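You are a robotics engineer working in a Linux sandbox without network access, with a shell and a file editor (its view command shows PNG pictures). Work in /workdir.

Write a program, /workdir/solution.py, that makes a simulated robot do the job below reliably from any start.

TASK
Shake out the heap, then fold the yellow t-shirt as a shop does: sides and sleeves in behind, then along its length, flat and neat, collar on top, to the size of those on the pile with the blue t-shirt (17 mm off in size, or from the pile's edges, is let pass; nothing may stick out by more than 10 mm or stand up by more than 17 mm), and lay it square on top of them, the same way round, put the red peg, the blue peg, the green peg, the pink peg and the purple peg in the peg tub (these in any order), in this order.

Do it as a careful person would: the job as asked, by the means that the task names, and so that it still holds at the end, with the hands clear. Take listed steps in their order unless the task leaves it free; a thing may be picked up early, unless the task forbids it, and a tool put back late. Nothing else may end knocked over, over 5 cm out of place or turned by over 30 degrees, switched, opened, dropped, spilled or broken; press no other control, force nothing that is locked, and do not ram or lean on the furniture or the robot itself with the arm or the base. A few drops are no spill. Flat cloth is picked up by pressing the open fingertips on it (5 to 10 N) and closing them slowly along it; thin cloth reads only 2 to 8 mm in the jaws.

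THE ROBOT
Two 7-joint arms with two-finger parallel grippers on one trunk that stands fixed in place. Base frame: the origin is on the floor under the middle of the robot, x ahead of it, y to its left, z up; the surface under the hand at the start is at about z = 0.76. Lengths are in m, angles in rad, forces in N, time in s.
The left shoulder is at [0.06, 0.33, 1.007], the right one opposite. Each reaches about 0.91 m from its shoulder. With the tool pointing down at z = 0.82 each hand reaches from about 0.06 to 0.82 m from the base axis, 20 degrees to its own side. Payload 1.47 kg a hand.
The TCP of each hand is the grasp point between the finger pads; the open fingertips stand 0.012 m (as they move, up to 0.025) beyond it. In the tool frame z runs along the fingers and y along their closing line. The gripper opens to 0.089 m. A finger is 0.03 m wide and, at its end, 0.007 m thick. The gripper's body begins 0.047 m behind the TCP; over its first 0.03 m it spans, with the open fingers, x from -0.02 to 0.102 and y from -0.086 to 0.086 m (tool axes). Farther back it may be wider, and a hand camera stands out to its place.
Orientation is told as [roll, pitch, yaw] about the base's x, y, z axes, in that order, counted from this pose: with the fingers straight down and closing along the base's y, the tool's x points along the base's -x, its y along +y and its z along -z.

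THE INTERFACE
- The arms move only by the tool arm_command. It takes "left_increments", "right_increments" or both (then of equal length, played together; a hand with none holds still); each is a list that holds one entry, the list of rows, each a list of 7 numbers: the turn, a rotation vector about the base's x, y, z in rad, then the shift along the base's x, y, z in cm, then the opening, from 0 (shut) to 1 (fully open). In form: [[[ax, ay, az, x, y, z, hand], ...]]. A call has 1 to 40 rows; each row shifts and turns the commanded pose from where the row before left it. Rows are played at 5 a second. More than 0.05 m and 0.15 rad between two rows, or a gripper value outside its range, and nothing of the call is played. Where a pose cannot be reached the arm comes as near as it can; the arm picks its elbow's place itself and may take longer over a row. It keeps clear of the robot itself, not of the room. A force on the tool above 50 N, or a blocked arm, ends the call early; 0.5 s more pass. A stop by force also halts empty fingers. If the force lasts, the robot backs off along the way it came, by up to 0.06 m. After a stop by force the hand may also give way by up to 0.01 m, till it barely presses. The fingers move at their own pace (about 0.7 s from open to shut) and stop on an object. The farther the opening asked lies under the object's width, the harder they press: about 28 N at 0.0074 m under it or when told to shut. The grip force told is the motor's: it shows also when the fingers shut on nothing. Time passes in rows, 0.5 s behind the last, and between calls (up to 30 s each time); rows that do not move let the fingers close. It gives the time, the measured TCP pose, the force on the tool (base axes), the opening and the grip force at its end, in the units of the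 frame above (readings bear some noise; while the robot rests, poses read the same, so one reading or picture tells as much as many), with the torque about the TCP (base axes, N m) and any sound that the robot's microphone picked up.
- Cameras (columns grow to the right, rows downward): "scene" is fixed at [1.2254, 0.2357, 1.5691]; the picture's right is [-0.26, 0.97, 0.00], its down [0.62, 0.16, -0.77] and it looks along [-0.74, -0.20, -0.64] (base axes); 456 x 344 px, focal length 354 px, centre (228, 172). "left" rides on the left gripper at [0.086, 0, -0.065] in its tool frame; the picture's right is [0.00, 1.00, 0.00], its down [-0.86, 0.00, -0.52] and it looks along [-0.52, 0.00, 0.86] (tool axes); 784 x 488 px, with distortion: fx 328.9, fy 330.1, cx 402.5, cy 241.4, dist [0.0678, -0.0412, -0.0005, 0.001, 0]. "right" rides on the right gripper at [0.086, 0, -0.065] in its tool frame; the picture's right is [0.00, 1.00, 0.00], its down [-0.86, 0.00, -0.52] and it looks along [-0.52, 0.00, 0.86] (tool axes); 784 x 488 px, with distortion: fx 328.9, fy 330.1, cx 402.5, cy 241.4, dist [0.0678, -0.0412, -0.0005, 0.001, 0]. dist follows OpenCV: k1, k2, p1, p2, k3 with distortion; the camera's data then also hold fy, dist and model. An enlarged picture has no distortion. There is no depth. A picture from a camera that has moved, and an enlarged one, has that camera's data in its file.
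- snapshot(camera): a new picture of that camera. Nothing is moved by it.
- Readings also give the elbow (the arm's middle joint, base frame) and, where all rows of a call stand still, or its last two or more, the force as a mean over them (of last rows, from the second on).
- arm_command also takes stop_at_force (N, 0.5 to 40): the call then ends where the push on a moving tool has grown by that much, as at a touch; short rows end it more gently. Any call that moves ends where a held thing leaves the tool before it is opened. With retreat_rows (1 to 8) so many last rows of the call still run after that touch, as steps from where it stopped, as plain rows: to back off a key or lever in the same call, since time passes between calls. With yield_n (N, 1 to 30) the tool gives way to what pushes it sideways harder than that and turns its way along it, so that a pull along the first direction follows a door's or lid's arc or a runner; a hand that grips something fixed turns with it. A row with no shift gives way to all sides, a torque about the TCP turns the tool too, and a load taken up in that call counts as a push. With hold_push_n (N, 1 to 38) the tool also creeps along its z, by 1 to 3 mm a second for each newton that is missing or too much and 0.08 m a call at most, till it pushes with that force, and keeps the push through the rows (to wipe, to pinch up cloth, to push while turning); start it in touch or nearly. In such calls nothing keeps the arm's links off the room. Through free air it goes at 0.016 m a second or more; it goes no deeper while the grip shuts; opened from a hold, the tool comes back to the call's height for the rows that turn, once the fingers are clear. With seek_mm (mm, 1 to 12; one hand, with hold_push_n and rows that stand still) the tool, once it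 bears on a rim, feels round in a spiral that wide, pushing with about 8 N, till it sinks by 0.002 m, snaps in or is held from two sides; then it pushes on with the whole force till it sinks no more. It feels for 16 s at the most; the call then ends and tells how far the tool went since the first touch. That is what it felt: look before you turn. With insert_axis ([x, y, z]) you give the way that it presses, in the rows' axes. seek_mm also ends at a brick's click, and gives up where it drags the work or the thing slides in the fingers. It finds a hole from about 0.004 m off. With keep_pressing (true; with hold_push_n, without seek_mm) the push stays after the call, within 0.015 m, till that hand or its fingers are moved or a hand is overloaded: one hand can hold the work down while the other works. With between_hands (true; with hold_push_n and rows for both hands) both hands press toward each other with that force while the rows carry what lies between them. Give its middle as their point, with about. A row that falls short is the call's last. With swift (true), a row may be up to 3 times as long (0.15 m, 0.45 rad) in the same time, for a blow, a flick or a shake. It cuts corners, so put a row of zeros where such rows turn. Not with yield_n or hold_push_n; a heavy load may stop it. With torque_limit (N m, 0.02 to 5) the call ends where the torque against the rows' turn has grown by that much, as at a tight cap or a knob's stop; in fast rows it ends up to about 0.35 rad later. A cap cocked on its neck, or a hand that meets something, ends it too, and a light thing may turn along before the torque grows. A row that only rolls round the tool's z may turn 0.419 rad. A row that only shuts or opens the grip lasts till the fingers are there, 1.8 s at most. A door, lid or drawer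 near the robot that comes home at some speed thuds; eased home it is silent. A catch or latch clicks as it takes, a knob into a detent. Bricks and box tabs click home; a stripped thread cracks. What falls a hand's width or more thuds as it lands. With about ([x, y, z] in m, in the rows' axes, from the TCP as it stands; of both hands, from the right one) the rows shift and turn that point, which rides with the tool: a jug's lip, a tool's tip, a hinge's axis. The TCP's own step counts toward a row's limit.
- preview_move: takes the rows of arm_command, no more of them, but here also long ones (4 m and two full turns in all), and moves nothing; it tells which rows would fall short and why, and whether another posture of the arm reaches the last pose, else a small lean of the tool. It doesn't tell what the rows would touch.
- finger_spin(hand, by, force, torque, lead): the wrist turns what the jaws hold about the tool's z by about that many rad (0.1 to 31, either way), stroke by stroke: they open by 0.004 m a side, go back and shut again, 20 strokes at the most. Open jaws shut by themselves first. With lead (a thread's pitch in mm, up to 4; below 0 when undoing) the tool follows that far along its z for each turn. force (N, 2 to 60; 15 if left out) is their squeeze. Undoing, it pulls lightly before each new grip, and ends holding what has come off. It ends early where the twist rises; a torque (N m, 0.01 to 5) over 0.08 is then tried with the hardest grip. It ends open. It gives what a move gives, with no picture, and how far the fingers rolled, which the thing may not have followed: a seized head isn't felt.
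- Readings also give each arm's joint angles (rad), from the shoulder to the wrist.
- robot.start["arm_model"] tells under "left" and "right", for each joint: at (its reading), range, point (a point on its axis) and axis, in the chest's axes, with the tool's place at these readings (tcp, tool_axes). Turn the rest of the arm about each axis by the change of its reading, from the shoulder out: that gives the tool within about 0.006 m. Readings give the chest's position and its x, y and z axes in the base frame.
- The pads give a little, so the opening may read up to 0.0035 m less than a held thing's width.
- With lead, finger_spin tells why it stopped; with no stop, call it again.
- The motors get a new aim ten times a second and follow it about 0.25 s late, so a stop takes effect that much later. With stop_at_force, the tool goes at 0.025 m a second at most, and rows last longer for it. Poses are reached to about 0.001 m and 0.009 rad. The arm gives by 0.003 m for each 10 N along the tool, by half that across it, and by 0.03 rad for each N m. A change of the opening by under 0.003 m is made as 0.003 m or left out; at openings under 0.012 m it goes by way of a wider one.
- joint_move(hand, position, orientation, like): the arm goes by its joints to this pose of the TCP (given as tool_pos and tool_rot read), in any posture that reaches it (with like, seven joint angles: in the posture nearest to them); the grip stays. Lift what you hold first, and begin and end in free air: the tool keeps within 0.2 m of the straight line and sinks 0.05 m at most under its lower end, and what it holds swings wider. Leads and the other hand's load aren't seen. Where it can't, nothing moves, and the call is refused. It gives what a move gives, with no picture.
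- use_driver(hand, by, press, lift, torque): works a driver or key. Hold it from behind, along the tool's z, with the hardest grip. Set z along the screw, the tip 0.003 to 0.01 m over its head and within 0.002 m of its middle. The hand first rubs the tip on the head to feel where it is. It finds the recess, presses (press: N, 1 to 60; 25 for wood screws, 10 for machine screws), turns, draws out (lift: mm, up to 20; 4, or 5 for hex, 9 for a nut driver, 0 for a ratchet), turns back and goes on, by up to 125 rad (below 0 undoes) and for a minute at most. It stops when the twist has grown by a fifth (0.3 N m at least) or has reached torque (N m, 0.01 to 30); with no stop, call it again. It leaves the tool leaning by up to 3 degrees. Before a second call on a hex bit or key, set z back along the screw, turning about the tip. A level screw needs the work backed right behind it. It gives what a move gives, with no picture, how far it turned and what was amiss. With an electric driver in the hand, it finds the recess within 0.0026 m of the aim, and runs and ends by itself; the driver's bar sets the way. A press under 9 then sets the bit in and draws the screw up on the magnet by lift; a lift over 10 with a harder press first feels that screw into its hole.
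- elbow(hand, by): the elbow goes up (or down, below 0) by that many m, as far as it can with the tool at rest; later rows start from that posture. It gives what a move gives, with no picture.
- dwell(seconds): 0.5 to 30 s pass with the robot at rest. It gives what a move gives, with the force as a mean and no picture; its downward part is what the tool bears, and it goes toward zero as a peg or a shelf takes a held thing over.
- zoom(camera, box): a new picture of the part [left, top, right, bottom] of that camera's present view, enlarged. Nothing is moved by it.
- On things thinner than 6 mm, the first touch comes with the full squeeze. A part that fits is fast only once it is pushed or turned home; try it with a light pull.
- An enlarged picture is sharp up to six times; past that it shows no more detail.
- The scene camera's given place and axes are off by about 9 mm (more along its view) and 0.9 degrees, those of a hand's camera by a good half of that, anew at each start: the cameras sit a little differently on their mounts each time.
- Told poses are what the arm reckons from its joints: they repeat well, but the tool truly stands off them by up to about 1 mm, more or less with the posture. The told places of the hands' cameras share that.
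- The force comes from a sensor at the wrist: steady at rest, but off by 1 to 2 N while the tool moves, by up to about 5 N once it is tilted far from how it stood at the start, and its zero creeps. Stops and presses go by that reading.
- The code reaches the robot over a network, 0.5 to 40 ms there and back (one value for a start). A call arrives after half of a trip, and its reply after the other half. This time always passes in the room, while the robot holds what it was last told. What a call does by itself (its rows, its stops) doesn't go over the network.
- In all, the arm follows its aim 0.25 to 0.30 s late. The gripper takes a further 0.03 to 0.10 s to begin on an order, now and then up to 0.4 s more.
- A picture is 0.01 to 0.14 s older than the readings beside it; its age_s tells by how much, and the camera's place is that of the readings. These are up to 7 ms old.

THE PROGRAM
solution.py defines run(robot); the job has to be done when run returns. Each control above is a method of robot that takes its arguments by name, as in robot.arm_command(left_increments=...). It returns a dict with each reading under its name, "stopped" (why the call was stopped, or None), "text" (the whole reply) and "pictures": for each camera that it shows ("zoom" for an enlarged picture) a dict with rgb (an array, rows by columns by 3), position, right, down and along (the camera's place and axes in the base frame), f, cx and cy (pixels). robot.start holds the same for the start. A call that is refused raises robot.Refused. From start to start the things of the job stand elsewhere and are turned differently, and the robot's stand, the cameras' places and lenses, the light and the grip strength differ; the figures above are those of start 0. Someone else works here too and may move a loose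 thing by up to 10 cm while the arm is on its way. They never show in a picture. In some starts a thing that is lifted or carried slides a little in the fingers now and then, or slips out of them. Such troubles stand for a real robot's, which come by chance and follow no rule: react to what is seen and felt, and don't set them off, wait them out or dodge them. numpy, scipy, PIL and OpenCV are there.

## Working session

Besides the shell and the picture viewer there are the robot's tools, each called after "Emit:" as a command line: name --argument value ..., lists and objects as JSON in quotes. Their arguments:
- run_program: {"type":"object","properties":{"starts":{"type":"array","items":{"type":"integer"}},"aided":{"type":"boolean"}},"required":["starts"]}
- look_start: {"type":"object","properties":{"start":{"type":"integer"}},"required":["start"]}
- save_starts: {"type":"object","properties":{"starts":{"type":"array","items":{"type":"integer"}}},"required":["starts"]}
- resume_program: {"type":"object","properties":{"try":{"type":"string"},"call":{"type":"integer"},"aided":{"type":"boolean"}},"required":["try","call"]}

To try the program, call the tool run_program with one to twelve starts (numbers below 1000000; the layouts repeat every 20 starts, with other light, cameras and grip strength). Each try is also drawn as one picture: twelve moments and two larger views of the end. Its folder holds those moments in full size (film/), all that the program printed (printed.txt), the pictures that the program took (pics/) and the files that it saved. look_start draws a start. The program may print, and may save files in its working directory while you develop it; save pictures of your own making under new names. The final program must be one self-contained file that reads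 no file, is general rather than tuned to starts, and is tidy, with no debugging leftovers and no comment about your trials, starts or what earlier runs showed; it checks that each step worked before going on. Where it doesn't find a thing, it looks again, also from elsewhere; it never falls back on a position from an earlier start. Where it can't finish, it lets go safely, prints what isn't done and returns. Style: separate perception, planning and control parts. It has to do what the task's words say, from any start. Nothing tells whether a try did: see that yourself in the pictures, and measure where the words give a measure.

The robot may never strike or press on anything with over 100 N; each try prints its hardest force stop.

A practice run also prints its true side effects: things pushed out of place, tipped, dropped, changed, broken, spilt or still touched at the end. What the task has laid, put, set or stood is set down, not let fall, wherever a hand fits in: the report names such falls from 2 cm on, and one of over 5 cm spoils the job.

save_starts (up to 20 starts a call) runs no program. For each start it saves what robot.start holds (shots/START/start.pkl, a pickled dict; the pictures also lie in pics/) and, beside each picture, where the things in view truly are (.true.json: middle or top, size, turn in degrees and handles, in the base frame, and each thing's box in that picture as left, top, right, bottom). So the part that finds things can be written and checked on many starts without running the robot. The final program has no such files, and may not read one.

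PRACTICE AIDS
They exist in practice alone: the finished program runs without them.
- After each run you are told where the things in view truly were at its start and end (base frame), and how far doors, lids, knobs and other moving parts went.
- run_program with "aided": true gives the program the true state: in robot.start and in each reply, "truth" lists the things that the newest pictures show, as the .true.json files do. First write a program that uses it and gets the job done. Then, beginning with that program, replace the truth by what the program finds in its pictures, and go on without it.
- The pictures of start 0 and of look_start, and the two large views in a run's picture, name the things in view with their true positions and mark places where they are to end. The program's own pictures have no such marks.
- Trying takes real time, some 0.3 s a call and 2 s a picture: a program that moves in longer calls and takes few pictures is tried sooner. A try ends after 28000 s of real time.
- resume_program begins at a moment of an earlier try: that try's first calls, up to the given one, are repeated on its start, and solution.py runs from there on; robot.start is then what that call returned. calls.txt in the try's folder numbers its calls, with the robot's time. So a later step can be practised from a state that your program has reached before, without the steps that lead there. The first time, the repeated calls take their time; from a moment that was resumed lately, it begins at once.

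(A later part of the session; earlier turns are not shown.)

```bash
cd /workdir; cat src/f_move.py src/g_look.py src/i_pegs.py src/z_run.py dev/harness.py dev/main.py dev/build.sh dev/vv.py dev/show.py dev/t_collar.py
```

```text
# ---------------------------------------------------------------- control


class Arms:
    """Moves the two hands between poses, and raises Trouble when a move does not end as planned."""

    def __init__(self, robot):
        self.robot = robot
        self.reading = dict(robot.start)
        self.pose = {}
        self.mount = {camera: np.zeros(6) for camera in (*HANDS, 'scene')}
        self.white = {camera: np.ones(3) for camera in self.mount}
        for hand in HANDS:
            position = self.reading[f'{hand}_tool_pos']
            yaw = free_yaw(hand, position) + SIDE[hand] * np.degrees(self.reading[f'{hand}_joint angles'][6])
            shut = self.reading[f'{hand}_gripper_force'] > 5
            self.pose[hand] = make_pose(position, yaw, 0.0 if shut else self.gap(hand))
        self._read(self.reading)

    def _read(self, reply):
        self.reading.update(reply)
        for hand, before in self.pose.items():
            turn = Rotation.from_euler('xyz', self.reading[f'{hand}_tool_rot'])
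            down = vec(0, 0, -1)
            along = turn.apply(down)
            lean = unit(np.cross(down, along)) * np.arccos(np.clip(along @ down, -1, 1))
            yaw = nearest_angle((Rotation.from_rotvec(-lean) * turn).as_rotvec()[2], before[6], 2 * np.pi)
            self.pose[hand] = np.r_[self.reading[f'{hand}_tool_pos'], lean, yaw, before[7]]

    def gap(self, hand):
        return self.reading[f'{hand}_finger_gap']

    def fingertips(self, hand):
        return self.pose[hand][:3] + tool_axes(self.pose[hand])[:, 2] * finger_length(self.gap(hand))

    def holds(self, hand):
        return self.pose[hand][7] == 0 and self.gap(hand) > 0.0009

    def check_hold(self, hands=HANDS):
        for hand in hands:
            if not self.holds(hand):
                raise Trouble(f'the {hand} hand is empty')

    def play(self, rows, **options):
        """Plays rows of poses; returns why they were stopped, if they were."""
        for first in range(0, len(next(iter(rows.values()))), 40):
            increments, goals = {}, {}
            for hand, poses in rows.items():
                poses = [self.pose[hand]] + poses[first:first + 40]
                increments[f'{hand}_increments'] = [[
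                    [*Rotation.from_matrix(tool_axes(b) @ tool_axes(a).T).as_rotvec().round(6).tolist(),
                     *((b - a)[:3] * 100).round(5).tolist(), float(np.clip(b[7] / FULL_GAP, 0, 1))]
                    for a, b in zip(poses, poses[1:])]]
                goals[hand] = poses[-1]
            try:
                reply = self.robot.arm_command(**increments, **options)
            except self.robot.Refused as refusal:
                raise Trouble(f'a move was refused: {refusal}')
            for hand, goal in goals.items():
                self.pose[hand] = np.r_[goal[:6], (self.pose[hand][6] + goal[6]) / 2, goal[7]]
            self._read(reply)
            if reply['stopped']:
                return reply['stopped']
        return None

    def move(self, step=0.045, turn=0.14, settle=0, **waypoints):
        """Takes the named hands through their waypoints together."""
        waypoints = {hand: w if isinstance(w, list) else [w] for hand, w in waypoints.items()}
        for _ in range(2):
            rows = interpolate(self.pose, waypoints, step, turn)
            stopped = self.play({hand: poses + poses[-1:] * settle for hand, poses in rows.items()})
            if stopped:
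                raise Trouble(stopped)
            short = [hand for hand, w in waypoints.items() if norm(self.pose[hand][:3] - w[-1][:3]) > 0.008]
            if not short:
                return
            for hand in short:
                self.raise_elbow(hand, always=True)
            waypoints = {hand: w[-1:] for hand, w in waypoints.items()}
        raise Trouble(f'the {short[0]} hand fell short of its goal')

    def raise_elbow(self, hand, always=False):
        """Brings an elbow that has drifted sideways back up, where the joints have most room."""
        if always or abs(self.reading[f'{hand}_joint angles'][2]) > 0.4:
            try:
                self._read(self.robot.elbow(hand=hand, by=0.2))
            except self.robot.Refused:
                pass

    def take_posture(self, hand, pose, elbow, wrist):
        """Goes to a pose by the joints, with the elbow up and both it and the wrist bent about as given."""
        angles = Rotation.from_matrix(tool_axes(pose) @ TOOL_DOWN).as_euler('xyz')
        roll = SIDE[hand] * (pose[6] - np.radians(free_yaw(hand, pose)))
        posture = [-SIDE[hand] * np.radians(azimuth(hand, pose)), -0.3, 0.0, elbow, 0.0, wrist, roll]
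        try:
            reply = self.robot.joint_move(hand=hand, position=pose[:3].tolist(), orientation=angles.tolist(),
                                          like=[float(angle) for angle in posture])
            self.pose[hand][6] = pose[6]
            self._read(reply)
        except self.robot.Refused as refusal:
            note('joint_move refused', refusal)
        self.move(**{hand: pose})

    def level_wrist(self, hand, pose):
        self.take_posture(hand, pose, 2.6, -0.7)

    def straighten(self, hand):
        """Brings an arm that is high over the table back to its plain posture."""
        self.raise_elbow(hand)
        joints = self.reading[f'{hand}_joint angles']
        if abs(joints[2]) > 1.0 or abs(joints[4]) > 1.3:
            self.take_posture(hand, self.pose[hand].copy(), 2.3, 1.0)

    def shot(self, camera):
        return self.robot.snapshot(camera=camera)['pictures'][camera]

    def picture(self, camera):
        return Picture(self.shot(camera), self.mount[camera], self.white[camera])

    def touch_down(self, hand, depth):
        """Lowers a hand gently until it meets something; tells whether it did."""
        rows = interpolate(self.pose, {hand: [altered(self.pose[hand], (0, 0, -depth))]}, 0.004, 0.1)
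        return bool(self.play(rows, stop_at_force=4))

    def pinch(self, pinches, clearance=0.06):
        """Presses the fingertips on the cloth and draws them together along it."""
        self.move(**{hand: [hover(hand, p.pose, clearance), altered(p.pose, (0, 0, 0.008))]
                     for hand, p in pinches.items()})
        count = max(int((p.pose[7] - 0.0125) / 0.0045) for p in pinches.values()) + 1
        rows = {}
        for hand, p in pinches.items():
            start = self.pose[hand]
            rows[hand] = [start] * 4
            for gap in [*np.linspace(start[7], 0.0125, count + 1)[1:], 0.0]:
                share = 1 - gap / start[7]
                rows[hand].append(altered(start, (p.shift + (0, 0, 0.001)) * share, gap))
        stopped = self.play(rows, hold_push_n=7)
        if stopped:
            raise Trouble(stopped)
        for hand in pinches:
            if self.gap(hand) < 0.0017:
                raise Trouble(f'the {hand} hand missed the cloth')

    def shake(self):
        rows = {hand: [altered(self.pose[hand], (0, 0, -dip)) for dip in (0.07, 0.07, 0, 0) * 2]
                for hand in HANDS}
        stopped = self.play(rows, swift=True)
        if stopped:
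            raise Trouble(stopped)

    def release(self, away, hands=HANDS, gap=0.03):
        """Opens the hands so that only the finger on the side away from the cloth moves, and lifts them off."""
        rows = {}
        for hand in hands:
            start = self.pose[hand]
            opening = [altered(start, vec(*away, 0) * (g - 0.005) / 2, g) for g in (0.014, 0.022, gap, gap)]
            back = -tool_axes(start)[:, 2]
            rows[hand] = opening + [altered(opening[-1], back * rise) for rise in (0.015, 0.035, 0.06)]
        stopped = self.play(rows)
        if stopped:
            raise Trouble(stopped)


# ---------------------------------------------------------------- the job: looking round


class Lookout:
    """Takes the cameras to where they see the table, and keeps what holds for the whole job."""

    def __init__(self, arms):
        self.arms = arms
        self.edge = None
        self.limit = None
        self.pile_level = None

    def survey(self):
        """Views the table from several places, to calibrate the hand cameras and find the room to work in."""
        arms = self.arms
        spots = {'left': [(0.42, 0.30, 0.47), (0.60, 0.22, 0.36), (0.45, 0.20, 0.50)],
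                 'right': [(0.45, -0.28, 0.47), (0.60, -0.17, 0.36), (0.45, -0.20, 0.50)]}
        start = dict(arms.pose)
        shots = {hand: [arms.shot(hand)] for hand in HANDS}
        arms.move(**{hand: altered(start[hand], (0, 0, max(0, 1.15 - start[hand][2])), FULL_GAP) for hand in HANDS})
        for index, (share, tilt) in enumerate(((0.5, 31), (0.75, 15), (1.0, 31))):
            poses = {}
            for hand in HANDS:
                x, y, height = spots[hand][index]
                yaw = (1 - share) * np.degrees(start[hand][6]) + share * 180 * SIDE[hand]
                poses[hand] = camera_pose(vec(x, y, TABLE_Z + height), yaw, tilt)
            arms.move(settle=1, **poses)
            for hand in HANDS:
                shots[hand].append(arms.shot(hand))
                arms.raise_elbow(hand)
        for hand in HANDS:
            arms.mount[hand] = calibrate_mount(shots[hand])
            arms.white[hand] = table_white(shots[hand][-1], vec(*spots[hand][-1][:2]))
        arms.white['scene'] = table_white(arms.robot.start['pictures']['scene'], vec(0.52, 0.15))
        self.edge = find_table_edge(Picture(shots['left'][1], arms.mount['left'], arms.white['left']))
        picture = Picture(shots['right'][-1], arms.mount['right'], arms.white['right'])
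        self.limit = find_free_limit(picture, self.edge)
        centre = find_blue_shirt(picture, self.edge, TABLE_Z + 0.03).centre
        pictures = [self.view_from('right', centre + (-0.03, dy), 0.33) for dy in (-0.06, 0.06)]
        self.pile_level = find_pile_level(pictures, self.edge)

    def view_from(self, hand, spot, height):
        """A picture straight down from over a spot."""
        self.arms.move(settle=1, **{hand: self.way_up(hand, spot, height)})
        return self.arms.picture(hand)

    def way_up(self, hand, spot, height):
        pose = self.arms.pose[hand]
        return [hover(hand, pose, max(0.0, TABLE_Z + 0.15 - pose[2])),
                camera_pose(vec(*spot, TABLE_Z + height), 180 * SIDE[hand])]

    def stand_clear(self, left_y=None):
        """Lifts both hands to where they look down on the table."""
        spots = {'left': self.limit + 0.22 if left_y is None else left_y, 'right': -0.22}
        self.arms.move(settle=1, **{hand: self.way_up(hand, vec(self.edge + 0.14, spots[hand]), 0.5) for hand in HANDS})
        for hand in HANDS:
            self.arms.straighten(hand)

    def cloth(self, z, left_y=None):
        """The yellow shirt from above; where it is not before the left arm, it is looked for to either side."""
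        for y in (left_y, 0.45, 0.1):
            self.stand_clear(y)
            try:
                return find_cloth(self.arms.picture('left'), self.edge, z)
            except Trouble:
                pass
        return find_cloth(self.arms.picture('right'), self.edge, z)

    def pile(self):
        """The pile, seen from close above it."""
        rough = find_blue_shirt(self.view_from('right', vec(self.edge + 0.14, -0.22), 0.5), self.edge, self.pile_level)
        return find_pile(self.view_from('right', rough.centre - (0.02, 0), 0.36), self.edge, self.pile_level)


# ---------------------------------------------------------------- the job: the pegs


class PegJob:
    """Puts the pegs in the tub with the right hand."""

    def __init__(self, arms, look):
        self.arms, self.look = arms, look
        self.stowed = set()

    def run(self):
        """Returns the colours of the pegs that are not in the tub."""
        spots = [(0.3, -0.24), (0.3, -0.1), (0.2, -0.33), (0.33, -0.3)]
        for attempt in range(8):
            x, y = spots[attempt % len(spots)]
            try:
                picture = self.look.view_from('right', vec(self.look.edge + x, y), 0.45)
                tub = find_tub(picture, self.look.edge)
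                loose = {name: peg for name, peg in find_pegs(picture, self.look.edge).items()
                         if not is_in_tub(tub, peg.centre)}
                self.stowed |= {name for name in PEG_HUES if shows_in_tub(picture, tub, name)}
                self.stowed -= set(loose)
                note('PEGS', list(loose), self.stowed, tub)
                if self.stowed == set(PEG_HUES):
                    break
                for name, peg in loose.items():
                    self.take(name, peg)
                    tub = self.stow(name, tub)
            except Trouble as trouble:
                note('TROUBLE', trouble)
                self.let_go()
        return sorted(set(PEG_HUES) - self.stowed)

    def take(self, name, peg):
        arms = self.arms
        for _ in range(3):
            arms.move(settle=1, right=peg_pose(peg.centre, peg.angle, TABLE_Z + 0.1, 0.04))
            aimed, peg = peg, find_pegs(arms.picture('right'), self.look.edge).get(name)
            note('peg', name, aimed, peg)
            if peg is None:
                raise Trouble(f'the {name} peg is not where it was')
            if norm(peg.centre - aimed.centre) < 0.02:
                break
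        arms.move(right=peg_pose(peg.centre, peg.angle, TABLE_Z + 0.03, 0.04))
        arms.touch_down('right', 0.033)
        note('touch', arms.fingertips('right'))
        above = altered(arms.pose['right'], (0, 0, 0.0035))
        arms.move(right=[above, altered(above, gap=0.0)])
        note('gap', arms.gap('right'))
        arms.move(right=hover('right', arms.pose['right'], 0.1))
        if arms.gap('right') < 0.007:
            raise Trouble(f'the {name} peg is not in the hand')

    def stow(self, name, tub):
        """Sets the held peg down in the tub; returns the tub as it was last seen."""
        arms = self.arms
        for _ in range(3):
            arms.move(settle=1, right=peg_pose(tub.centre, 90, TABLE_Z + 0.13, 0.0))
            aimed, tub = tub, find_tub(arms.picture('right'), self.look.edge)
            note('tub', aimed, tub)
            if norm(tub.centre - aimed.centre) < 0.015:
                break
        arms.check_hold(['right'])
        spot, angle = place_in_tub(tub, len(self.stowed))
        arms.move(right=[peg_pose(spot, angle, TABLE_Z + height, 0.0) for height in (0.09, TUB_HEIGHT + 0.012)])
        arms.touch_down('right', TUB_HEIGHT + 0.012)
        note('set', arms.fingertips('right'), arms.gap('right'))
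        if arms.fingertips('right')[2] > TABLE_Z + TUB_HEIGHT - 0.006:
            raise Trouble('the way into the tub is blocked')
        loosened = altered(arms.pose['right'], (0, 0, 0.001), arms.gap('right') + 0.01)
        arms.move(right=loosened)
        arms.move(settle=1, right=[altered(loosened, (0, 0, 0.06)), peg_pose(tub.centre, 90, TABLE_Z + 0.13, 0.04)])
        if shows_in_tub(arms.picture('right'), tub, name):
            self.stowed.add(name)
        return tub

    def let_go(self):
        """Sets a peg that is still in the hand down on the table, and lifts the hand."""
        arms = self.arms
        try:
            if arms.holds('right'):
                spot = vec(self.look.edge + 0.25, self.look.limit + 0.03)
                arms.move(right=[hover('right', arms.pose['right'], 0.06), peg_pose(spot, 90, TABLE_Z + 0.13, 0.0),
                                 peg_pose(spot, 90, TABLE_Z + 0.03, 0.0)])
                arms.touch_down('right', 0.033)
            arms.move(right=altered(arms.pose['right'], gap=0.035))
        except Trouble as trouble:
            note('TROUBLE in let_go', trouble)


def run(robot):
    arms = Arms(robot)
    look = Lookout(arms)
    undone = ['folding the t-shirt on to the pile', 'putting the pegs in the tub']
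    try:
        look.survey()
        note('SURVEY', look.edge, look.limit, look.pile_level, arms.mount['left'], arms.mount['right'])
        if ShirtJob(arms, look).run():
            undone = [f'putting the {name} peg in the tub' for name in PegJob(arms, look).run()]
        look.stand_clear()
    except Trouble as trouble:
        print(f'Stopped: {trouble}')
    for step in undone:
        print(f'Not done: {step}')

import time as _time
_state = {'n': 0, 't': 0.0, 't0': _time.time()}
def note(*a):
    a = [np.round(x, 4) if isinstance(x, (np.ndarray, float, np.floating)) else x for x in a]
    with open('notes.txt', 'a') as f: print(f"#{_state['n']} [{_state['t']:.0f}s r{_time.time()-_state['t0']:.0f}]", *a, file=f)
class Spy:
    def __init__(s, r): s._r = r; s.start = r.start; s.Refused = r.Refused; s.truth = {}
    def __getattr__(s, name):
        def call(**k):
            o = getattr(s._r, name)(**k); _state['n'] += 1; _state['t'] = o.get('time', _state['t'])
            for t in o.get('truth', []) if name == 'snapshot' else []:
                s.truth[t['name']] = t
                if t['name'].startswith('yellow'): note('   T', k.get('camera'), {a: b for a, b in t.items() if a not in ('name', 'box')})
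            if name == 'snapshot' and o.get('truth'):
                import json
                with open('truth.jsonl', 'a') as f: print(json.dumps({'n': _state['n'], 'cam': k['camera'], 'pos': [float(x) for x in o['pictures'][k['camera']]['position']], 'truth': o['truth']}), file=f)
            if name in ('arm_command', 'elbow', 'joint_move'):
                note('   .', name[:3], *[f"{h[0]} {np.round(np.array(o[h+'_tool_pos'])*1000).astype(int)} g{o[h+'_finger_gap']*1000:.1f} F{o[h+'_ft_force']} q{np.round(o[h+'_joint angles'],1)}" for h in HANDS])
            if o.get('stopped'): note('   STOP', o['stopped'])
            for l in o['text'].split('\n'):
                if 'reach' in l or 'sound' in l or 'heard' in l: note('   !', l)
            return o
        return call

def inspect(job, pile, top):
    arms = job.arms; c = pile.frame.at(pile.length / 2, 0)
    arms.robot.zoom(camera='scene', box=[100, 140, 210, 230])
    arms.move(settle=1, right=camera_pose(vec(c[0] - 0.0, c[1] + 0.27, top + 0.09), -270, 88)) if 0 else None
    arms.move(settle=1, left=[camera_pose(vec(c[0], 0.2, top + 0.3), 90, 60), camera_pose(vec(c[0], c[1] + 0.3, top + 0.1), 90, 88)])
    arms.shot('left')
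    job.look.stand_clear()

_run = run
def run(robot):
    _run(Spy(robot))
#!/bin/bash
# usage: build.sh [main.py]   (development build)
cd /workdir; cat src/[a-z]_*.py dev/harness.py "${@:-dev/main.py}" > solution.py; python3 -m py_compile solution.py && python3 -m pyflakes solution.py 2>/dev/null; wc -l solution.py
import sys; sys.path.insert(0,'/workdir')
from dev.show import *
def overviews(r,cam='left'): return [f for f in pics(r,cam) if load(f)['along'][2]<-0.97 and load(f)['position'][2]>1.05]
def crop(f,box=(130,60,456,344),k=2.0):
    im=load(f)['rgb'][box[1]:box[3],box[0]:box[2]]; return lab(cv2.resize(im,None,fx=k,fy=k,interpolation=cv2.INTER_CUBIC),os.path.basename(f)[:-4])
import sys,glob,os; sys.path.insert(0,'/workdir/dev')
from util import *
def last(n=1): return sorted(glob.glob('/workdir/runs/*'),key=os.path.getmtime)[-n:]
def pics(run,c='*'): return [f for f in sorted(glob.glob(f'{run}/pics/*_{c}.png'))]
def tile(ims,cols,w=None):
    h=max(i.shape[0] for i in ims); W=max(i.shape[1] for i in ims)
    ims=[cv2.copyMakeBorder(np.ascontiguousarray(i),0,h-i.shape[0],0,W-i.shape[1],cv2.BORDER_CONSTANT) for i in ims]
    while len(ims)%cols: ims.append(ims[0]*0)
    out=np.vstack([np.hstack(ims[i:i+cols]) for i in range(0,len(ims),cols)])
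    if w and out.shape[1]>w: out=cv2.resize(out,(w,int(out.shape[0]*w/out.shape[1])),interpolation=cv2.INTER_AREA)
    return out
def lab(im,t):
    im=np.ascontiguousarray(im); cv2.putText(im,t,(40,im.shape[0]-8),0,0.6,(0,0,0),3); cv2.putText(im,t,(40,im.shape[0]-8),0,0.6,(0,255,0),1); return im
def top(f,B=(0.27,0.80,-0.08,0.48,0.001),z=0.762): return lab(grid(ortho(load(f),*B,z=z),*B),f.split('/')[-3][4:]+'/'+os.path.basename(f)[:-4])
def raw(f,w=560):
    im=load(f)['rgb']; return lab(cv2.resize(im,(w,int(im.shape[0]*w/im.shape[1])),interpolation=cv2.INTER_AREA if w<im.shape[1] else cv2.INTER_CUBIC),os.path.basename(f)[:-4])
import sys,time; sys.path.insert(0,'/workdir')
from dev.vv import *
import solution as S
def pic_of(f,mount=np.zeros(6),edge=0.3):
    p=load(f); return S.Picture(p,mount,S.table_white(p,S.vec(edge+0.2,0.2 if 'right' not in os.path.basename(f) else -0.2)))
def cloth_of(f,edge=0.30): return S.find_cloth(pic_of(f,edge=edge),edge)
def draw(c): return np.clip(c.view.colours*200,0,255).astype(np.uint8).copy()
def px(c,p): q=(np.asarray(p)-c.view.low)/c.view.step; return (int(round(q[1])),int(round(q[0])))
def fin(c,im,txt,k=0.55,y=(-0.1,0.6)):
    a=int((y[0]-c.view.low[1])/c.view.step); b=int((y[1]-c.view.low[1])/c.view.step)
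    im=cv2.resize(im[::-1,a:b][:,::-1],None,fx=k,fy=k,interpolation=cv2.INTER_AREA); im=np.ascontiguousarray(im)
    for i,t in enumerate(txt.split('\n')): cv2.putText(im,t,(3,14+14*i),0,0.42,(0,0,0),3); cv2.putText(im,t,(3,14+14*i),0,0.42,(0,255,0),1)
    return im
def annotate(f,edge=0.3,k=0.45,c=None):
    c=c or cloth_of(f,edge); im=draw(c); txt=f"{f.split('/')[-3][:3]}_{f.split('/')[-3][9:]}/{os.path.basename(f)[:3]} a{c.area*1e3:.0f}"
    for a,b in S.find_stitched_edges(c): cv2.line(im,px(c,a),px(c,b),(0,0,255),3)
    if c.area>0.035:
        q=S.find_collar(c); txt+=f"\nn{q.neck_error*1e3:.1f} s{q.shoulder_error[1]*1e3:.1f} {q.shoulder_error[-1]*1e3:.1f} h{q.half_width*1e3:.0f}"
        if q.neck_error<0.0025:
            txt+=' UP' if S.lies_face_up(c,q.frame) else ''
            for a,b in (((0,-q.half_width),(0,q.half_width)),((0,0),(0.1,0))): cv2.line(im,px(c,q.frame.at(*a)),px(c,q.frame.at(*b)),(255,0,0),2)
            for s in (1,-1):
                d=S.find_side(c,q,s)
                if d is not None:
                    cv2.circle(im,px(c,d.tip),6,(255,0,255),2); txt+=f"\n{s}: L{S.norm(d.tip-q.frame.at(0,s*q.half_width))*1e3:.0f} e{d.error*1e3:.1f} {'clean' if d.clean else ''}"
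                    if d.clean: cv2.line(im,px(c,q.frame.at(0.048,s*0.095)),px(c,d.frame.at(0.408,s*0.09)),(255,255,255),2)
    return fin(c,im,txt,k)
if __name__=='__main__':
    ims=[]
    for r in sorted(glob.glob('/workdir/runs/0[01]*'))[:24]:
        if r.split('/')[-1][:3] in ('007','010','012','013'): continue
        for f in overviews(r)[(3 if '014' in r else 0):]:
            try: ims.append(annotate(f,0.2 if '114' in r else 0.3))
            except S.Trouble as e: print(f,e)
    print(len(ims)); save('/tmp/a.png',tile(ims[-30:],6,1900))
```

```bash
cd /workdir; for n in 120 121 122 125; do echo "=== $n"; grep -v "   \. \|   T \|out of reach" runs/017_start$n/notes.txt | grep -v "low end\|length 0\|HANG\|peg \|touch\|gap 0\|tub Box\|set \[" | sed 's/np.float64//g' | cut -c1-170; done
```

```text
=== 120
#19 [20s r48] SURVEY 0.3 -0.041 0.7957 [-0.001   0.0021  0.0071  0.0003 -0.0006  0.0064] [-0.0075  0.0046  0.0017  0.0052  0.0035  0.0079]
#25 [27s r62] STATE 0 area 0.0289 neck 0.0057 0.0361 up False []
#44 [72s r423] STATE 0 area 0.0973 neck 0.002 0.0328 up False []
#46 [82s r497] TAKE hem [0.4344 0.3932] [0.4168 0.2473] span 0.1469 gaps 0.0035 0.0041
#53 [102s r662] STATE 0 area 0.1038 neck 0.0029 0.0699 up False []
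#72 [151s r1033] STATE 0 area 0.068 neck 0.0036 0.0306 up False []
#91 [198s r1354] STATE 0 area 0.0782 neck 0.0014 0.0418 up False []
#93 [210s r1461] TAKE hem [0.4879 0.0963] [0.6541 0.0213] span 0.1824 gaps 0.0041 0.0032
#100 [232s r1659] STATE 0 area 0.1052 neck 0.0011 0.0419 up False []
#119 [275s r1969] STATE 0 area 0.0713 neck 0.0025 0.0228 up False []
#139 [320s r2265] STATE 0 area 0.0981 neck 0.0012 0.0544 up False [(-1, False, 0.0068)]
#141 [330s r2312] TAKE side [0.44   0.2479] [ 0.6833 -0.0109] span 0.3552 gaps 0.0041 0.0067
#144 [335s r2376] forward 1
#149 [350s r2467] STATE 0 area 0.1068 neck 0.0019 0.05 up False [(-1, np.True_, 0.0009)]
#151 [363s r2550] TAKE side [0.5167 0.3563] [ 0.4989 -0.0093] span 0.366 gaps 0.0043 0.0043
#154 [369s r2603] forward -1
#159 [383s r2687] STATE 0 area 0.1245 neck 0.0014 0.052 up True [(1, np.True_, 0.0013)]
#161 [391s r2722] TAKE first fold [0.5245 0.3729] [0.5648 0.0034] span 0.3716 gaps 0.0041 0.0043
#167 [406s r2819] STATE 1 area 0.1156 neck 0.0012 0.0523 up True [(-1, np.True_, 0.0012)]
#169 [413s r2851] TAKE second fold [0.4821 0.3644] [0.4122 0.0086] span 0.3626 gaps 0.0041 0.0043
#174 [425s r2919] STATE 2 area 0.0734 neck 0.0017 0.0516 up True []
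#174 [425s r2919]    strip 0.4407 0.1773 0.0018 ((-0.0007024366764250978), (-0.0016530815019294932))
#178 [429s r2926] PILE [ 0.4526 -0.2269] 1.9378 0.2184 0.1802 0.8067
#180 [437s r2980] TAKE stack [0.4664 0.1923] [0.5976 0.1666] span 0.1336 gaps 0.0067 0.0043
#181 [444s r3054] gaps 0.0065 0.0041
#187 [455s r3127] MISFIT [0.0021 0.0012 0.0127 0.0226]
#189 [462s r3132]    STOP stopped in row 27 (left hand): the arm was blocked; the commanded pose is now the measured one
#189 [462s r3132] TROUBLE stopped in row 27 (left hand): the arm was blocked; the commanded pose is now the measured one
#192 [468s r3141] STATE 0 area 0.0503 neck 0.001 0.0604 up False []
#198 [477s r3153] TROUBLE the left hand fell short of its goal
#202 [483s r3162] STATE 0 area 0.0511 neck 0.0011 0.0604 up False []
#208 [492s r3170] TROUBLE the left hand fell short of its goal
#211 [496s r3176] STATE 0 area 0.0505 neck 0.0011 0.0604 up False []
#217 [507s r3190] TROUBLE the left hand fell short of its goal
#220 [510s r3197] STATE 0 area 0.0501 neck 0.001 0.06 up False []
#226 [520s r3209] TROUBLE the left hand fell short of its goal
#229 [524s r3213] STATE 0 area 0.0505 neck 0.001 0.0602 up False []
#235 [533s r3226] TROUBLE the left hand fell short of its goal
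=== 121
#19 [20s r45] SURVEY 0.3 -0.035 0.792 [ 0.0015 -0.0011  0.002  -0.0022 -0.0101  0.0019] [-0.0058  0.0026 -0.0006  0.0039  0.0026  0.0015]
#25 [27s r58] STATE 0 area 0.0302 neck 0.0018 0.0279 up False []
#44 [80s r453] STATE 0 area 0.0932 neck 0.0019 0.0506 up False [(-1, False, 0.0071)]
#46 [95s r568] TAKE side [0.4475 0.2813] [0.7057 0.0144] span 0.3713 gaps 0.0052 0.004
#49 [101s r630] forward 1
#54 [114s r709] STATE 0 area 0.1175 neck 0.0018 0.0476 up True [(-1, np.True_, 0.0015)]
#56 [122s r745] TAKE first fold [0.5436 0.3853] [0.4862 0.0236] span 0.3662 gaps 0.0048 0.0044
#62 [136s r847] STATE 1 area 0.1037 neck 0.0018 0.0498 up True [(1, np.True_, 0.002)]
#64 [144s r885] TAKE second fold [0.5936 0.3525] [ 0.5099 -0.0023] span 0.3646 gaps 0.0044 0.0044
#69 [155s r959] STATE 2 area 0.0701 neck 0.0028 0.0488 up False []
#88 [199s r1210] STATE 0 area 0.0577 neck 0.0038 0.0376 up False []
#107 [243s r1591] STATE 0 area 0.0642 neck 0.0026 0.0401 up False []
#129 [295s r1978] STATE 0 area 0.0467 neck 0.0097 0.022 up False []
#148 [342s r2294] STATE 0 area 0.0576 neck 0.0018 0.054 up False []
#167 [397s r2658] STATE 0 area 0.0732 neck 0.0043 0.019 up False []
#186 [449s r2962] STATE 0 area 0.1114 neck 0.0058 0.0139 up False []
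#205 [502s r3290] STATE 0 area 0.0744 neck 0.0028 0.0533 up False []
#231 [562s r3599] STATE 0 area 0.08 neck 0.0038 0.0428 up False []
#250 [610s r3789] STATE 0 area 0.0913 neck 0.0013 0.0545 up True [(-1, False, 0.0099)]
#252 [630s r3869] TAKE side [0.4457 0.2164] [ 0.6828 -0.0111] span 0.3286 gaps 0.0048 0.0064
#255 [636s r3909] forward -1
#260 [650s r3966] STATE 0 area 0.1138 neck 0.0012 0.0548 up True [(1, np.True_, 0.0011)]
#262 [658s r3989] TAKE first fold [0.5216 0.3864] [0.5389 0.0283] span 0.3585 gaps 0.0048 0.0048
#268 [673s r4048] STATE 1 area 0.1151 neck 0.0011 0.0549 up True [(-1, np.True_, 0.0013)]
#270 [680s r4068] TAKE second fold [0.4888 0.3656] [0.4003 0.0154] span 0.3613 gaps 0.0048 0.0048
#275 [691s r4112] STATE 2 area 0.0723 neck 0.001 0.0535 up True []
#275 [691s r4112]    strip 0.4468 0.1812 0.0042 ((0.004229938338360285), (-0.016329255911640035))
#294 [740s r4388] STATE 0 area 0.0738 neck 0.001 0.0341 up False []
#296 [754s r4459] TAKE hem [0.4805 0.1114] [0.6395 0.0497] span 0.1706 gaps 0.0056 0.0023
#304 [776s r4576] STATE 0 area 0.0843 neck 0.0026 0.0525 up False []
#326 [832s r4814] STATE 0 area 0.0658 neck 0.004 0.0502 up False []
#345 [879s r4994] STATE 0 area 0.057 neck 0.0018 0.0143 up False []
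#364 [926s r5193] STATE 0 area 0.1009 neck 0.002 0.0429 up False []
=== 122
#19 [20s r43] SURVEY 0.304 -0.037 0.7979 [ 0.0012 -0.0037  0.0055 -0.0011 -0.0011  0.0026] [-0.0022  0.002  -0.0001 -0.0031 -0.0056 -0.0029]
#25 [26s r56] STATE 0 area 0.0283 neck 0.0016 0.021 up False []
#44 [72s r423] STATE 0 area 0.0528 neck 0.0018 0.0505 up False []
#63 [117s r840] STATE 0 area 0.052 neck 0.0022 0.0469 up False []
#82 [160s r1150] STATE 0 area 0.0526 neck 0.0015 0.0381 up False []
#101 [211s r1585] STATE 0 area 0.0502 neck 0.0011 0.0325 up False []
#120 [258s r1936] STATE 0 area 0.0727 neck 0.0092 0.0323 up False []
#122 [273s r2046] TAKE hem [0.6511 0.3829] [0.5249 0.2404] span 0.1904 gaps 0.0064 0.0048
#131 [296s r2258] STATE 0 area 0.0767 neck 0.0012 0.0372 up False []
#157 [354s r2669] STATE 0 area 0.0519 neck 0.0017 0.0441 up False []
#177 [400s r3011] STATE 0 area 0.0516 neck 0.0025 0.04 up False []
#202 [457s r3303] STATE 0 area 0.1004 neck 0.0024 0.0274 up False []
#223 [506s r3547] STATE 0 area 0.0941 neck 0.001 0.0535 up True [(-1, False, 0.0055)]
#225 [520s r3626] TAKE side [0.4559 0.2547] [ 0.673  -0.0011] span 0.3356 gaps 0.0044 0.006
#228 [526s r3665] forward -1
#233 [539s r3712] STATE 0 area 0.111 neck 0.001 0.0536 up True [(1, np.True_, 0.0017)]
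#235 [547s r3731] TAKE first fold [0.5288 0.3786] [0.5376 0.0272] span 0.3515 gaps 0.0039 0.0044
#241 [564s r3796] STATE 1 area 0.1061 neck 0.0011 0.0524 up True [(-1, np.True_, 0.0014)]
#243 [572s r3818] TAKE second fold [0.4817 0.3579] [0.4169 0.0099] span 0.354 gaps 0.0044 0.0044
#248 [584s r3861] STATE 2 area 0.0676 neck 0.0056 0.0136 up False []
#267 [630s r4074] STATE 0 area 0.0535 neck 0.0035 0.0353 up False []
#288 [672s r4269] STATE 0 area 0.0316 neck 0.0028 0.0248 up False []
#307 [719s r4582] STATE 0 area 0.079 neck 0.002 0.0498 up False []
#326 [762s r4787] STATE 0 area 0.1027 neck 0.0013 0.0251 up False []
#335 [784s r4882] TROUBLE the hanging t-shirt is not in view
#344 [804s r4956] STATE 0 area 0.0304 neck 0.0041 0.0296 up False []
#363 [855s r5156] STATE 0 area 0.1053 neck 0.001 0.0536 up True [(-1, False, 0.0056)]
#365 [869s r5205] TAKE side [0.4395 0.2101] [ 0.698  -0.0279] span 0.3514 gaps 0.0048 0.0044
#368 [875s r5234] forward -1
=== 125
#18 [20s r47] SURVEY 0.302 -0.039 0.7927 [-0.0032 -0.0033 -0.0053 -0.0026  0.0061 -0.0116] [-0.0009  0.0013  0.0076 -0.0115 -0.0044 -0.002 ]
#24 [27s r60] STATE 0 area 0.0286 neck 0.0048 0.0338 up False []
#43 [72s r421] STATE 0 area 0.0954 neck 0.0025 0.0436 up False []
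#45 [86s r538] TAKE hem [0.4352 0.3918] [0.4162 0.1307] span 0.2618 gaps 0.006 0.0036
#52 [107s r700] STATE 0 area 0.1317 neck 0.0033 0.0363 up False []
#54 [117s r757] TAKE hem [0.7384 0.306 ] [0.7469 0.0429] span 0.2632 gaps 0.004 0.0048
#63 [140s r942] STATE 0 area 0.1296 neck 0.0027 0.0433 up False []
#82 [188s r1240] STATE 0 area 0.0708 neck 0.0044 0.0606 up False []
#101 [237s r1665] STATE 0 area 0.0978 neck 0.0035 0.0399 up False []
#120 [281s r1980] STATE 0 area 0.1079 neck 0.0012 0.0549 up False []
#139 [329s r2340] STATE 0 area 0.082 neck 0.0018 0.0522 up True [(-1, False, 0.0064)]
#141 [345s r2443] TAKE side [0.4807 0.2768] [0.6951 0.016 ] span 0.3376 gaps 0.004 0.004
#144 [351s r2505] forward -1
#149 [366s r2595] STATE 0 area 0.1148 neck 0.001 0.0532 up True [(1, np.True_, 0.0011)]
#151 [373s r2631] TAKE first fold [0.5262 0.3797] [0.5468 0.0194] span 0.3609 gaps 0.0044 0.0044
#157 [389s r2729] STATE 1 area 0.1085 neck 0.0009 0.0515 up True [(-1, np.True_, 0.0016)]
#159 [397s r2767] TAKE second fold [0.4846 0.3647] [0.4131 0.0081] span 0.3636 gaps 0.004 0.0044
#164 [409s r2839] STATE 2 area 0.0715 neck 0.001 0.052 up True []
#164 [409s r2839]    strip 0.4328 0.1816 0.0053 ((-0.00011167552015380636), (0.00444062203552231))
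#168 [413s r2846] PILE [ 0.4429 -0.2214] 2.6536 0.2191 0.1799 0.8037
#170 [423s r2906] TAKE stack [0.4693 0.1902] [0.5935 0.168 ] span 0.1262 gaps 0.0076 0.0064
#171 [430s r2994] gaps 0.0072 0.0052
#177 [442s r3078] MISFIT [-0.0049  0.0034  0.0112  0.0123]
#183 [456s r3097] PEGS ['red', 'blue', 'green', 'pink', 'purple'] set() Box(centre=array([ 0.68698724, -0.36434381]), angle=102.80426597595215, length=0.12973699951171874
#187 [463s r3107]    STOP stopped in row 8 (right hand): the force on the tool changed by as much as was asked; the commanded pose now lies on the row's line, as far alon
#193 [472s r3124]    STOP stopped in row 16 (right hand): the force on the tool changed by as much as was asked; the commanded pose now lies on the row's line, as far alo
#200 [481s r3134]    STOP stopped in row 7 (right hand): the force on the tool changed by as much as was asked; the commanded pose now lies on the row's line, as far alon
#206 [492s r3155]    STOP stopped in row 16 (right hand): the force on the tool changed by as much as was asked; the commanded pose now lies on the row's line, as far alo
#213 [500s r3167]    STOP stopped in row 8 (right hand): the force on the tool changed by as much as was asked; the commanded pose now lies on the row's line, as far alon
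#219 [509s r3180]    STOP stopped in row 16 (right hand): the force on the tool changed by as much as was asked; the commanded pose now lies on the row's line, as far alo
#226 [517s r3193]    STOP stopped in row 8 (right hand): the force on the tool changed by as much as was asked; the commanded pose now lies on the row's line, as far alon
#232 [526s r3209]    STOP stopped in row 14 (right hand): the force on the tool changed by as much as was asked; the commanded pose now lies on the row's line, as far alo
#239 [534s r3219]    STOP stopped in row 8 (right hand): the force on the tool changed by as much as was asked; the commanded pose now lies on the row's line, as far alon
#245 [546s r3238]    STOP stopped in row 14 (right hand): the force on the tool changed by as much as was asked; the commanded pose now lies on the row's line, as far alo
#250 [554s r3251] PEGS [] {'purple', 'red', 'pink', 'blue', 'green'} Box(centre=array([ 0.68530365, -0.35729425]), angle=102.68038368225098, length=0.14207315063476564, w
```

```bash
cd /workdir; for n in 123 124 126 127 128 129 133 134; do echo "=== $n"; grep -v "   \. \|   T \|out of reach" runs/017_start$n/notes.txt | grep -v "low end\|length 0\|HANG\|peg \|touch\|gap 0\|tub Box\|set \[\|changed by as\|PEGS\|SURVEY\|forward\|gaps 0.00[0-9]* 0.00[0-9]*$" | sed 's/np.float64//g; s/ r[0-9]*\]/]/; s/STATE/S/; s/area //; s/neck //; s/np.True_/T/; s/False/F/g' | cut -c1-130; done
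```

```text
=== 123
#26 [28s] S 0 0.0302 0.0024 0.0246 up F []
#45 [76s] S 0 0.0927 0.0016 0.0527 up F [(-1, F, 0.0062)]
#55 [110s] S 0 0.1158 0.0022 0.0493 up True [(-1, T, 0.0021)]
#63 [134s] S 1 0.1053 0.0023 0.049 up True [(1, T, 0.0005)]
#71 [156s] S 1 0.1124 0.0016 0.0503 up True [(-1, T, 0.0015)]
#78 [175s] S 2 0.0758 0.0012 0.0524 up True []
#78 [175s]    strip 0.4481 0.1835 0.0059 ((0.0013595916337559447), (-0.010021387598472455))
#82 [179s] PILE [ 0.4569 -0.225 ] 2.197 0.2223 0.1833 0.8046
#96 [216s] MISFIT [0.0052 0.0003 0.0165 0.0277]
#98 [223s]    STOP stopped in row 27 (left hand): the arm was blocked (forearm on something outside); the commanded pose is now th
#98 [223s] TROUBLE stopped in row 27 (left hand): the arm was blocked (forearm on something outside); the commanded pose is now th
#101 [230s] S 0 0.0566 0.002 0.0539 up True []
#107 [241s] TROUBLE the left hand fell short of its goal
#112 [248s] S 0 0.058 0.0031 0.053 up F []
#134 [302s] S 0 0.0559 0.0033 0.0482 up F []
#153 [353s] S 0 0.0349 0.0038 0.049 up F []
#172 [404s] S 0 0.0364 0.008 0.0539 up F []
#194 [460s] S 0 0.0436 0.0015 0.0475 up True []
#213 [510s] S 0 0.0972 0.0015 0.0517 up F [(-1, F, 0.0068)]
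#223 [544s] S 0 0.1093 0.0018 0.0471 up True [(-1, T, 0.0007)]
#231 [568s] S 1 0.1108 0.0014 0.0474 up True [(1, T, 0.001)]
#238 [587s] S 2 0.0736 0.0035 0.0472 up F []
#257 [638s] S 0 0.1111 0.0016 0.0503 up F []
#276 [693s] S 0 0.083 0.0029 0.0421 up F []
#296 [742s] S 0 0.0848 0.0012 0.0522 up F []
#315 [793s] S 0 0.0733 0.0027 0.0451 up F []
=== 124
#25 [28s] S 0 0.0301 0.0027 0.0296 up F []
#44 [76s] S 0 0.0932 0.002 0.0513 up F [(-1, F, 0.0061)]
#54 [111s] S 0 0.112 0.002 0.0495 up True [(-1, T, 0.0013)]
#62 [135s] S 1 0.1087 0.0013 0.0525 up True [(1, T, 0.0013)]
#69 [154s] S 2 0.0749 0.001 0.051 up True []
#69 [154s]    strip 0.4398 0.1828 0.0042 ((0.0022048266898868855), (0.002200409261694676))
#73 [158s] PILE [ 0.4411 -0.2015] 3.5876 0.2185 0.1803 0.7982
#74 [162s]    STOP stopped in row 13 (left hand): the force on the tool passed its limit at 58 N (the readings are from after the 
#74 [162s] TROUBLE stopped in row 13 (left hand): the force on the tool passed its limit at 58 N (the readings are from after the 
#77 [166s] S 2 0.0769 0.0009 0.0501 up True []
#77 [166s]    strip 0.4346 0.193 0.0053 ((0.0016033978216352064), (0.0032239995864627048))
#81 [170s] PILE [ 0.4412 -0.2021] 3.7187 0.2185 0.1803 0.7982
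#92 [204s] MISFIT [-0.0014  0.0017  0.019   0.0172]
#94 [211s]    STOP stopped in row 27 (left hand): the arm was blocked; the commanded pose is now the measured one
#94 [211s] TROUBLE stopped in row 27 (left hand): the arm was blocked; the commanded pose is now the measured one
#97 [217s] S 0 0.0559 0.0009 0.0628 up F []
#102 [227s] TROUBLE a move was refused: the controller broke the call off; the robot may have moved
#105 [272s] S 0 0.0558 0.002 0.0545 up True []
#111 [283s] TROUBLE the left hand fell short of its goal
#116 [289s] S 0 0.0562 0.001 0.0554 up True []
#122 [299s] TROUBLE the left hand fell short of its goal
#125 [303s] S 0 0.0563 0.0012 0.0554 up True []
#132 [324s] TROUBLE the hanging t-shirt is not in view
#138 [339s] S 0 0.0336 0.0029 0.0424 up F []
#158 [390s] S 0 0.0703 0.0043 0.0396 up F []
#180 [445s] S 0 0.1034 0.0023 0.0476 up F []
#199 [494s] S 0 0.105 0.0013 0.0261 up F []
#220 [540s] S 0 0.0273 0.003 0.0269 up F []
=== 126
#25 [27s] S 0 0.0297 0.0026 0.029 up F []
#44 [68s] S 0 0.0493 0.0011 0.047 up F []
#63 [113s] S 0 0.0498 0.0016 0.0435 up F []
#82 [161s] S 0 0.0651 0.0023 0.052 up F []
#101 [204s] S 0 0.1052 0.0095 0.0513 up F []
#111 [240s] S 0 0.1308 0.003 0.0367 up F []
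#131 [292s] S 0 0.0749 0.0045 0.066 up F []
#150 [340s] S 0 0.0698 0.0028 0.0732 up F []
#157 [358s] TROUBLE the hanging t-shirt is not in view
#163 [372s] S 0 0.033 0.002 0.052 up F []
#182 [416s] S 0 0.077 0.0013 0.035 up F []
#201 [466s] S 0 0.0519 0.0035 0.0502 up F []
#220 [512s] S 0 0.0836 0.0017 0.0504 up True [(-1, F, 0.0063)]
#232 [547s] S 0 0.1145 0.0009 0.0529 up True [(1, T, 0.0015)]
#240 [572s] S 1 0.1062 0.001 0.0482 up True [(-1, T, 0.0012)]
#247 [591s] S 2 0.0695 0.0106 0.0503 up F []
#266 [638s] S 0 0.0458 0.0017 0.0408 up F []
#285 [684s] S 0 0.0545 0.0014 0.0259 up F []
#304 [734s] S 0 0.0577 0.0036 0.0524 up F []
#323 [784s] S 0 0.0903 0.0012 0.0544 up F [(1, F, 0.0064)]
#333 [815s] S 0 0.1046 0.0015 0.0509 up True [(1, T, 0.0022)]
#341 [838s] S 1 0.1034 0.0014 0.0453 up F []
#350 [863s] TROUBLE the hanging t-shirt is not in view
=== 127
#25 [27s] S 0 0.0284 0.0055 0.0351 up F []
#44 [77s] S 0 0.051 0.0031 0.0712 up F []
#71 [136s] S 0 0.0294 0.0026 0.0396 up F []
#91 [185s] S 0 0.0942 0.0038 0.0423 up F []
#110 [236s] S 0 0.0975 0.0012 0.054 up True [(-1, F, 0.0057)]
#120 [269s] S 0 0.1173 0.0011 0.0531 up True [(1, T, 0.0012)]
#128 [294s] S 1 0.1105 0.0013 0.0516 up True [(-1, T, 0.0016)]
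#135 [314s] S 2 0.0739 0.0011 0.0527 up True []
#135 [314s]    strip 0.4373 0.1832 0.0035 ((0.0008407919861959009), (-0.005584556423000964))
#139 [317s] PILE [ 0.447  -0.2186] 1.2095 0.2182 0.1794 0.8044
#140 [321s]    STOP stopped in row 13 (left hand): the force on the tool passed its limit at 56 N (the readings are from after the
#140 [321s] TROUBLE stopped in row 13 (left hand): the force on the tool passed its limit at 56 N (the readings are from after the
#143 [326s] S 2 0.0744 0.0009 0.0535 up True []
#143 [326s]    strip 0.4308 0.1846 0.004 ((0.0019506784297828005), (-0.0062306775489424015))
#147 [330s] PILE [ 0.447 -0.218] 1.1896 0.2182 0.1795 0.8044
#161 [376s] MISFIT [-0.0026  0.0051  0.0067  0.0265]
=== 128
#24 [27s] S 0 0.029 0.005 0.0346 up F []
#43 [78s] S 0 0.0946 0.0037 0.0358 up F []
#52 [111s] S 0 0.1326 0.0032 0.0377 up F []
#63 [149s] S 0 0.13 0.0037 0.0409 up F []
#82 [191s] S 0 0.1013 0.0021 0.0363 up F []
#103 [243s] S 0 0.1067 0.0011 0.0539 up True []
#122 [291s] S 0 0.1052 0.0039 0.058 up F []
#141 [338s] S 0 0.0989 0.0015 0.0529 up True [(-1, F, 0.0069)]
#153 [374s] S 0 0.1214 0.0012 0.0526 up True [(1, T, 0.0009)]
#161 [398s] S 1 0.1163 0.0012 0.0507 up True [(-1, T, 0.001)]
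#169 [421s] S 1 0.1117 0.0009 0.0542 up True [(1, T, 0.0007)]
#176 [440s] S 2 0.0747 0.0018 0.0513 up True []
#176 [440s]    strip 0.4405 0.1834 0.0022 ((0.001159505242529033), (-0.0007794328289337626))
#180 [444s] PILE [ 0.4546 -0.2264] 2.0867 0.2184 0.1792 0.7999
#189 [474s] MISFIT [0.0015 0.0008 0.0169 0.0247]
=== 129
#25 [27s] S 0 0.0297 0.0026 0.029 up F []
#44 [74s] S 0 0.0895 0.0017 0.0512 up F [(-1, F, 0.007)]
#54 [109s] S 0 0.1065 0.0017 0.0503 up True [(-1, T, 0.0019)]
#62 [132s] S 1 0.1023 0.0016 0.0514 up True [(1, T, 0.0009)]
#70 [155s] S 1 0.1118 0.0012 0.0548 up True [(-1, T, 0.0011)]
#77 [175s] S 2 0.0701 0.0015 0.0518 up True []
#77 [175s]    strip 0.4386 0.1754 0.0036 ((0.0011712732547096423), (-0.0015648649935504108))
#81 [179s] PILE [ 0.4452 -0.2181] -3.2259 0.2184 0.1798 0.8116
#90 [210s] MISFIT [-0.0012  0.0022  0.023   0.0193]
#92 [216s]    STOP stopped in row 27 (left hand): the force on the tool passed its limit at 50 N (the readings are from after the 
#92 [216s] TROUBLE stopped in row 27 (left hand): the force on the tool passed its limit at 50 N (the readings are from after the 
#95 [223s] S 0 0.0546 0.0011 0.0614 up F []
#96 [227s]    STOP stopped in row 13 (left hand): the force on the tool passed its limit at 50 N (the readings are from after the 
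#96 [227s] TROUBLE stopped in row 13 (left hand): the force on the tool passed its limit at 50 N (the readings are from after the 
#99 [237s] S 0 0.056 0.0039 0.0499 up F []
#105 [247s] TROUBLE the left hand fell short of its goal
#108 [251s] S 0 0.0556 0.0033 0.0545 up F []
#127 [303s] S 0 0.0403 0.0022 0.0209 up F []
#146 [357s] S 0 0.058 0.0035 0.056 up F []
#165 [404s] S 0 0.1008 0.0011 0.0541 up True []
#185 [452s] S 0 0.0995 0.0012 0.0552 up True []
#208 [509s] S 0 0.097 0.0016 0.038 up F []
#220 [552s] S 0 0.1291 0.0012 0.0515 up True [(1, F, 0.0015)]
#231 [590s] S 0 0.1288 0.0011 0.0546 up True [(1, F, 0.0012)]
#250 [643s] S 0 0.076 0.003 0.0537 up F []
#269 [693s] S 0 0.0709 0.0015 0.0546 up True []
#292 [748s] S 0 0.0938 0.0015 0.0558 up True [(1, F, 0.0056)]
=== 133
#24 [26s] S 0 0.0302 0.0026 0.0286 up F []
#43 [68s] S 0 0.0533 0.0039 0.049 up F []
#62 [118s] S 0 0.0727 0.0015 0.0297 up F []
#81 [168s] S 0 0.1024 0.003 0.0473 up F []
#90 [194s] TROUBLE the hanging t-shirt is not in view
#99 [217s] S 0 0.0304 0.0045 0.0373 up F []
#118 [262s] S 0 0.0759 0.0017 0.052 up F []
#137 [311s] S 0 0.0426 0.0017 0.0516 up F []
#157 [362s] S 0 0.0765 0.0057 0.0068 up F []
#166 [398s] S 0 0.0598 0.0048 0.0565 up F []
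#185 [452s] S 0 0.0951 0.0057 -0.0053 up F []
#204 [503s] S 0 0.1094 0.0012 0.0541 up F [(-1, F, 0.0049)]
#214 [541s] S 0 0.1179 0.0013 0.0498 up True [(-1, T, 0.0013)]
#222 [564s] S 1 0.1104 0.001 0.0521 up True [(1, np.F_, 0.001)]
#232 [597s] S 0 0.1258 0.0012 0.0527 up True [(-1, T, 0.0015)]
#240 [620s] S 1 0.1122 0.0008 0.0548 up True [(1, T, 0.0009)]
#247 [639s] S 2 0.0741 0.0012 0.0533 up True []
#247 [639s]    strip 0.4421 0.1855 0.0044 ((0.0007926598222978176), (0.010299457076206614))
#251 [642s] PILE [ 0.4438 -0.1856] 3.5355 0.219 0.1806 0.8048
#262 [676s] MISFIT [0.0072 0.0046 0.0108 0.02  ]
#264 [683s]    STOP stopped in row 27 (left hand): the arm was blocked (forearm on something outside); the commanded pose is now t
#264 [683s] TROUBLE stopped in row 27 (left hand): the arm was blocked (forearm on something outside); the commanded pose is now t
#267 [689s] S 0 0.0546 0.0017 0.0524 up True []
#273 [699s] TROUBLE the left hand fell short of its goal
#276 [703s] S 0 0.0546 0.0017 0.0533 up True []
#282 [712s] TROUBLE the left hand fell short of its goal
=== 134
#24 [27s] S 0 0.0289 0.005 0.0346 up F []
#43 [78s] S 0 0.0506 0.0022 0.0461 up F []
#62 [122s] S 0 0.0888 0.0034 0.0532 up F []
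#81 [176s] S 0 0.0592 0.0027 0.0317 up F []
#100 [224s] S 0 0.0503 0.002 0.0275 up F []
#122 [282s] S 0 0.0967 0.0013 0.0529 up True [(-1, F, 0.0068)]
#132 [321s] S 0 0.1237 0.0009 0.0532 up True [(1, T, 0.0007)]
#140 [344s] S 1 0.1109 0.0011 0.0517 up True [(-1, T, 0.0008)]
#147 [363s] S 2 0.0727 0.0012 0.0512 up True []
#147 [363s]    strip 0.4352 0.1807 0.0056 ((-0.00011661374591476035), (0.0017659811464827745))
#151 [367s] PILE [ 0.336  -0.2267] 3.1928 0.2181 0.1802 0.801
#160 [398s] MISFIT [ 0.0002  0.0018 -0.0007  0.0375]
#162 [405s]    STOP stopped in row 27 (left hand): the arm was blocked; the commanded pose is now the measured one
#162 [405s] TROUBLE stopped in row 27 (left hand): the arm was blocked; the commanded pose is now the measured one
#165 [411s] S 0 0.0521 0.0009 0.0597 up True []
#171 [422s] TROUBLE the left hand fell short of its goal
#174 [425s] S 0 0.0521 0.0009 0.0597 up True []
#180 [436s] TROUBLE the left hand fell short of its goal
#185 [443s] S 0 0.0541 0.0029 0.0571 up F []
#191 [453s] TROUBLE the left hand fell short of its goal
#194 [457s] S 0 0.0542 0.0029 0.0569 up F []
#213 [509s] S 0 0.0373 0.0075 0.0521 up F []
#235 [566s] S 0 0.06 0.0025 0.0531 up F []
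#254 [612s] S 0 0.0657 0.0036 0.0686 up F []
#273 [664s] S 0 0.0756 0.0024 0.0372 up F []
#282 [699s] S 0 0.1232 0.0012 0.0521 up True [(-1, F, 0.0023)]
```

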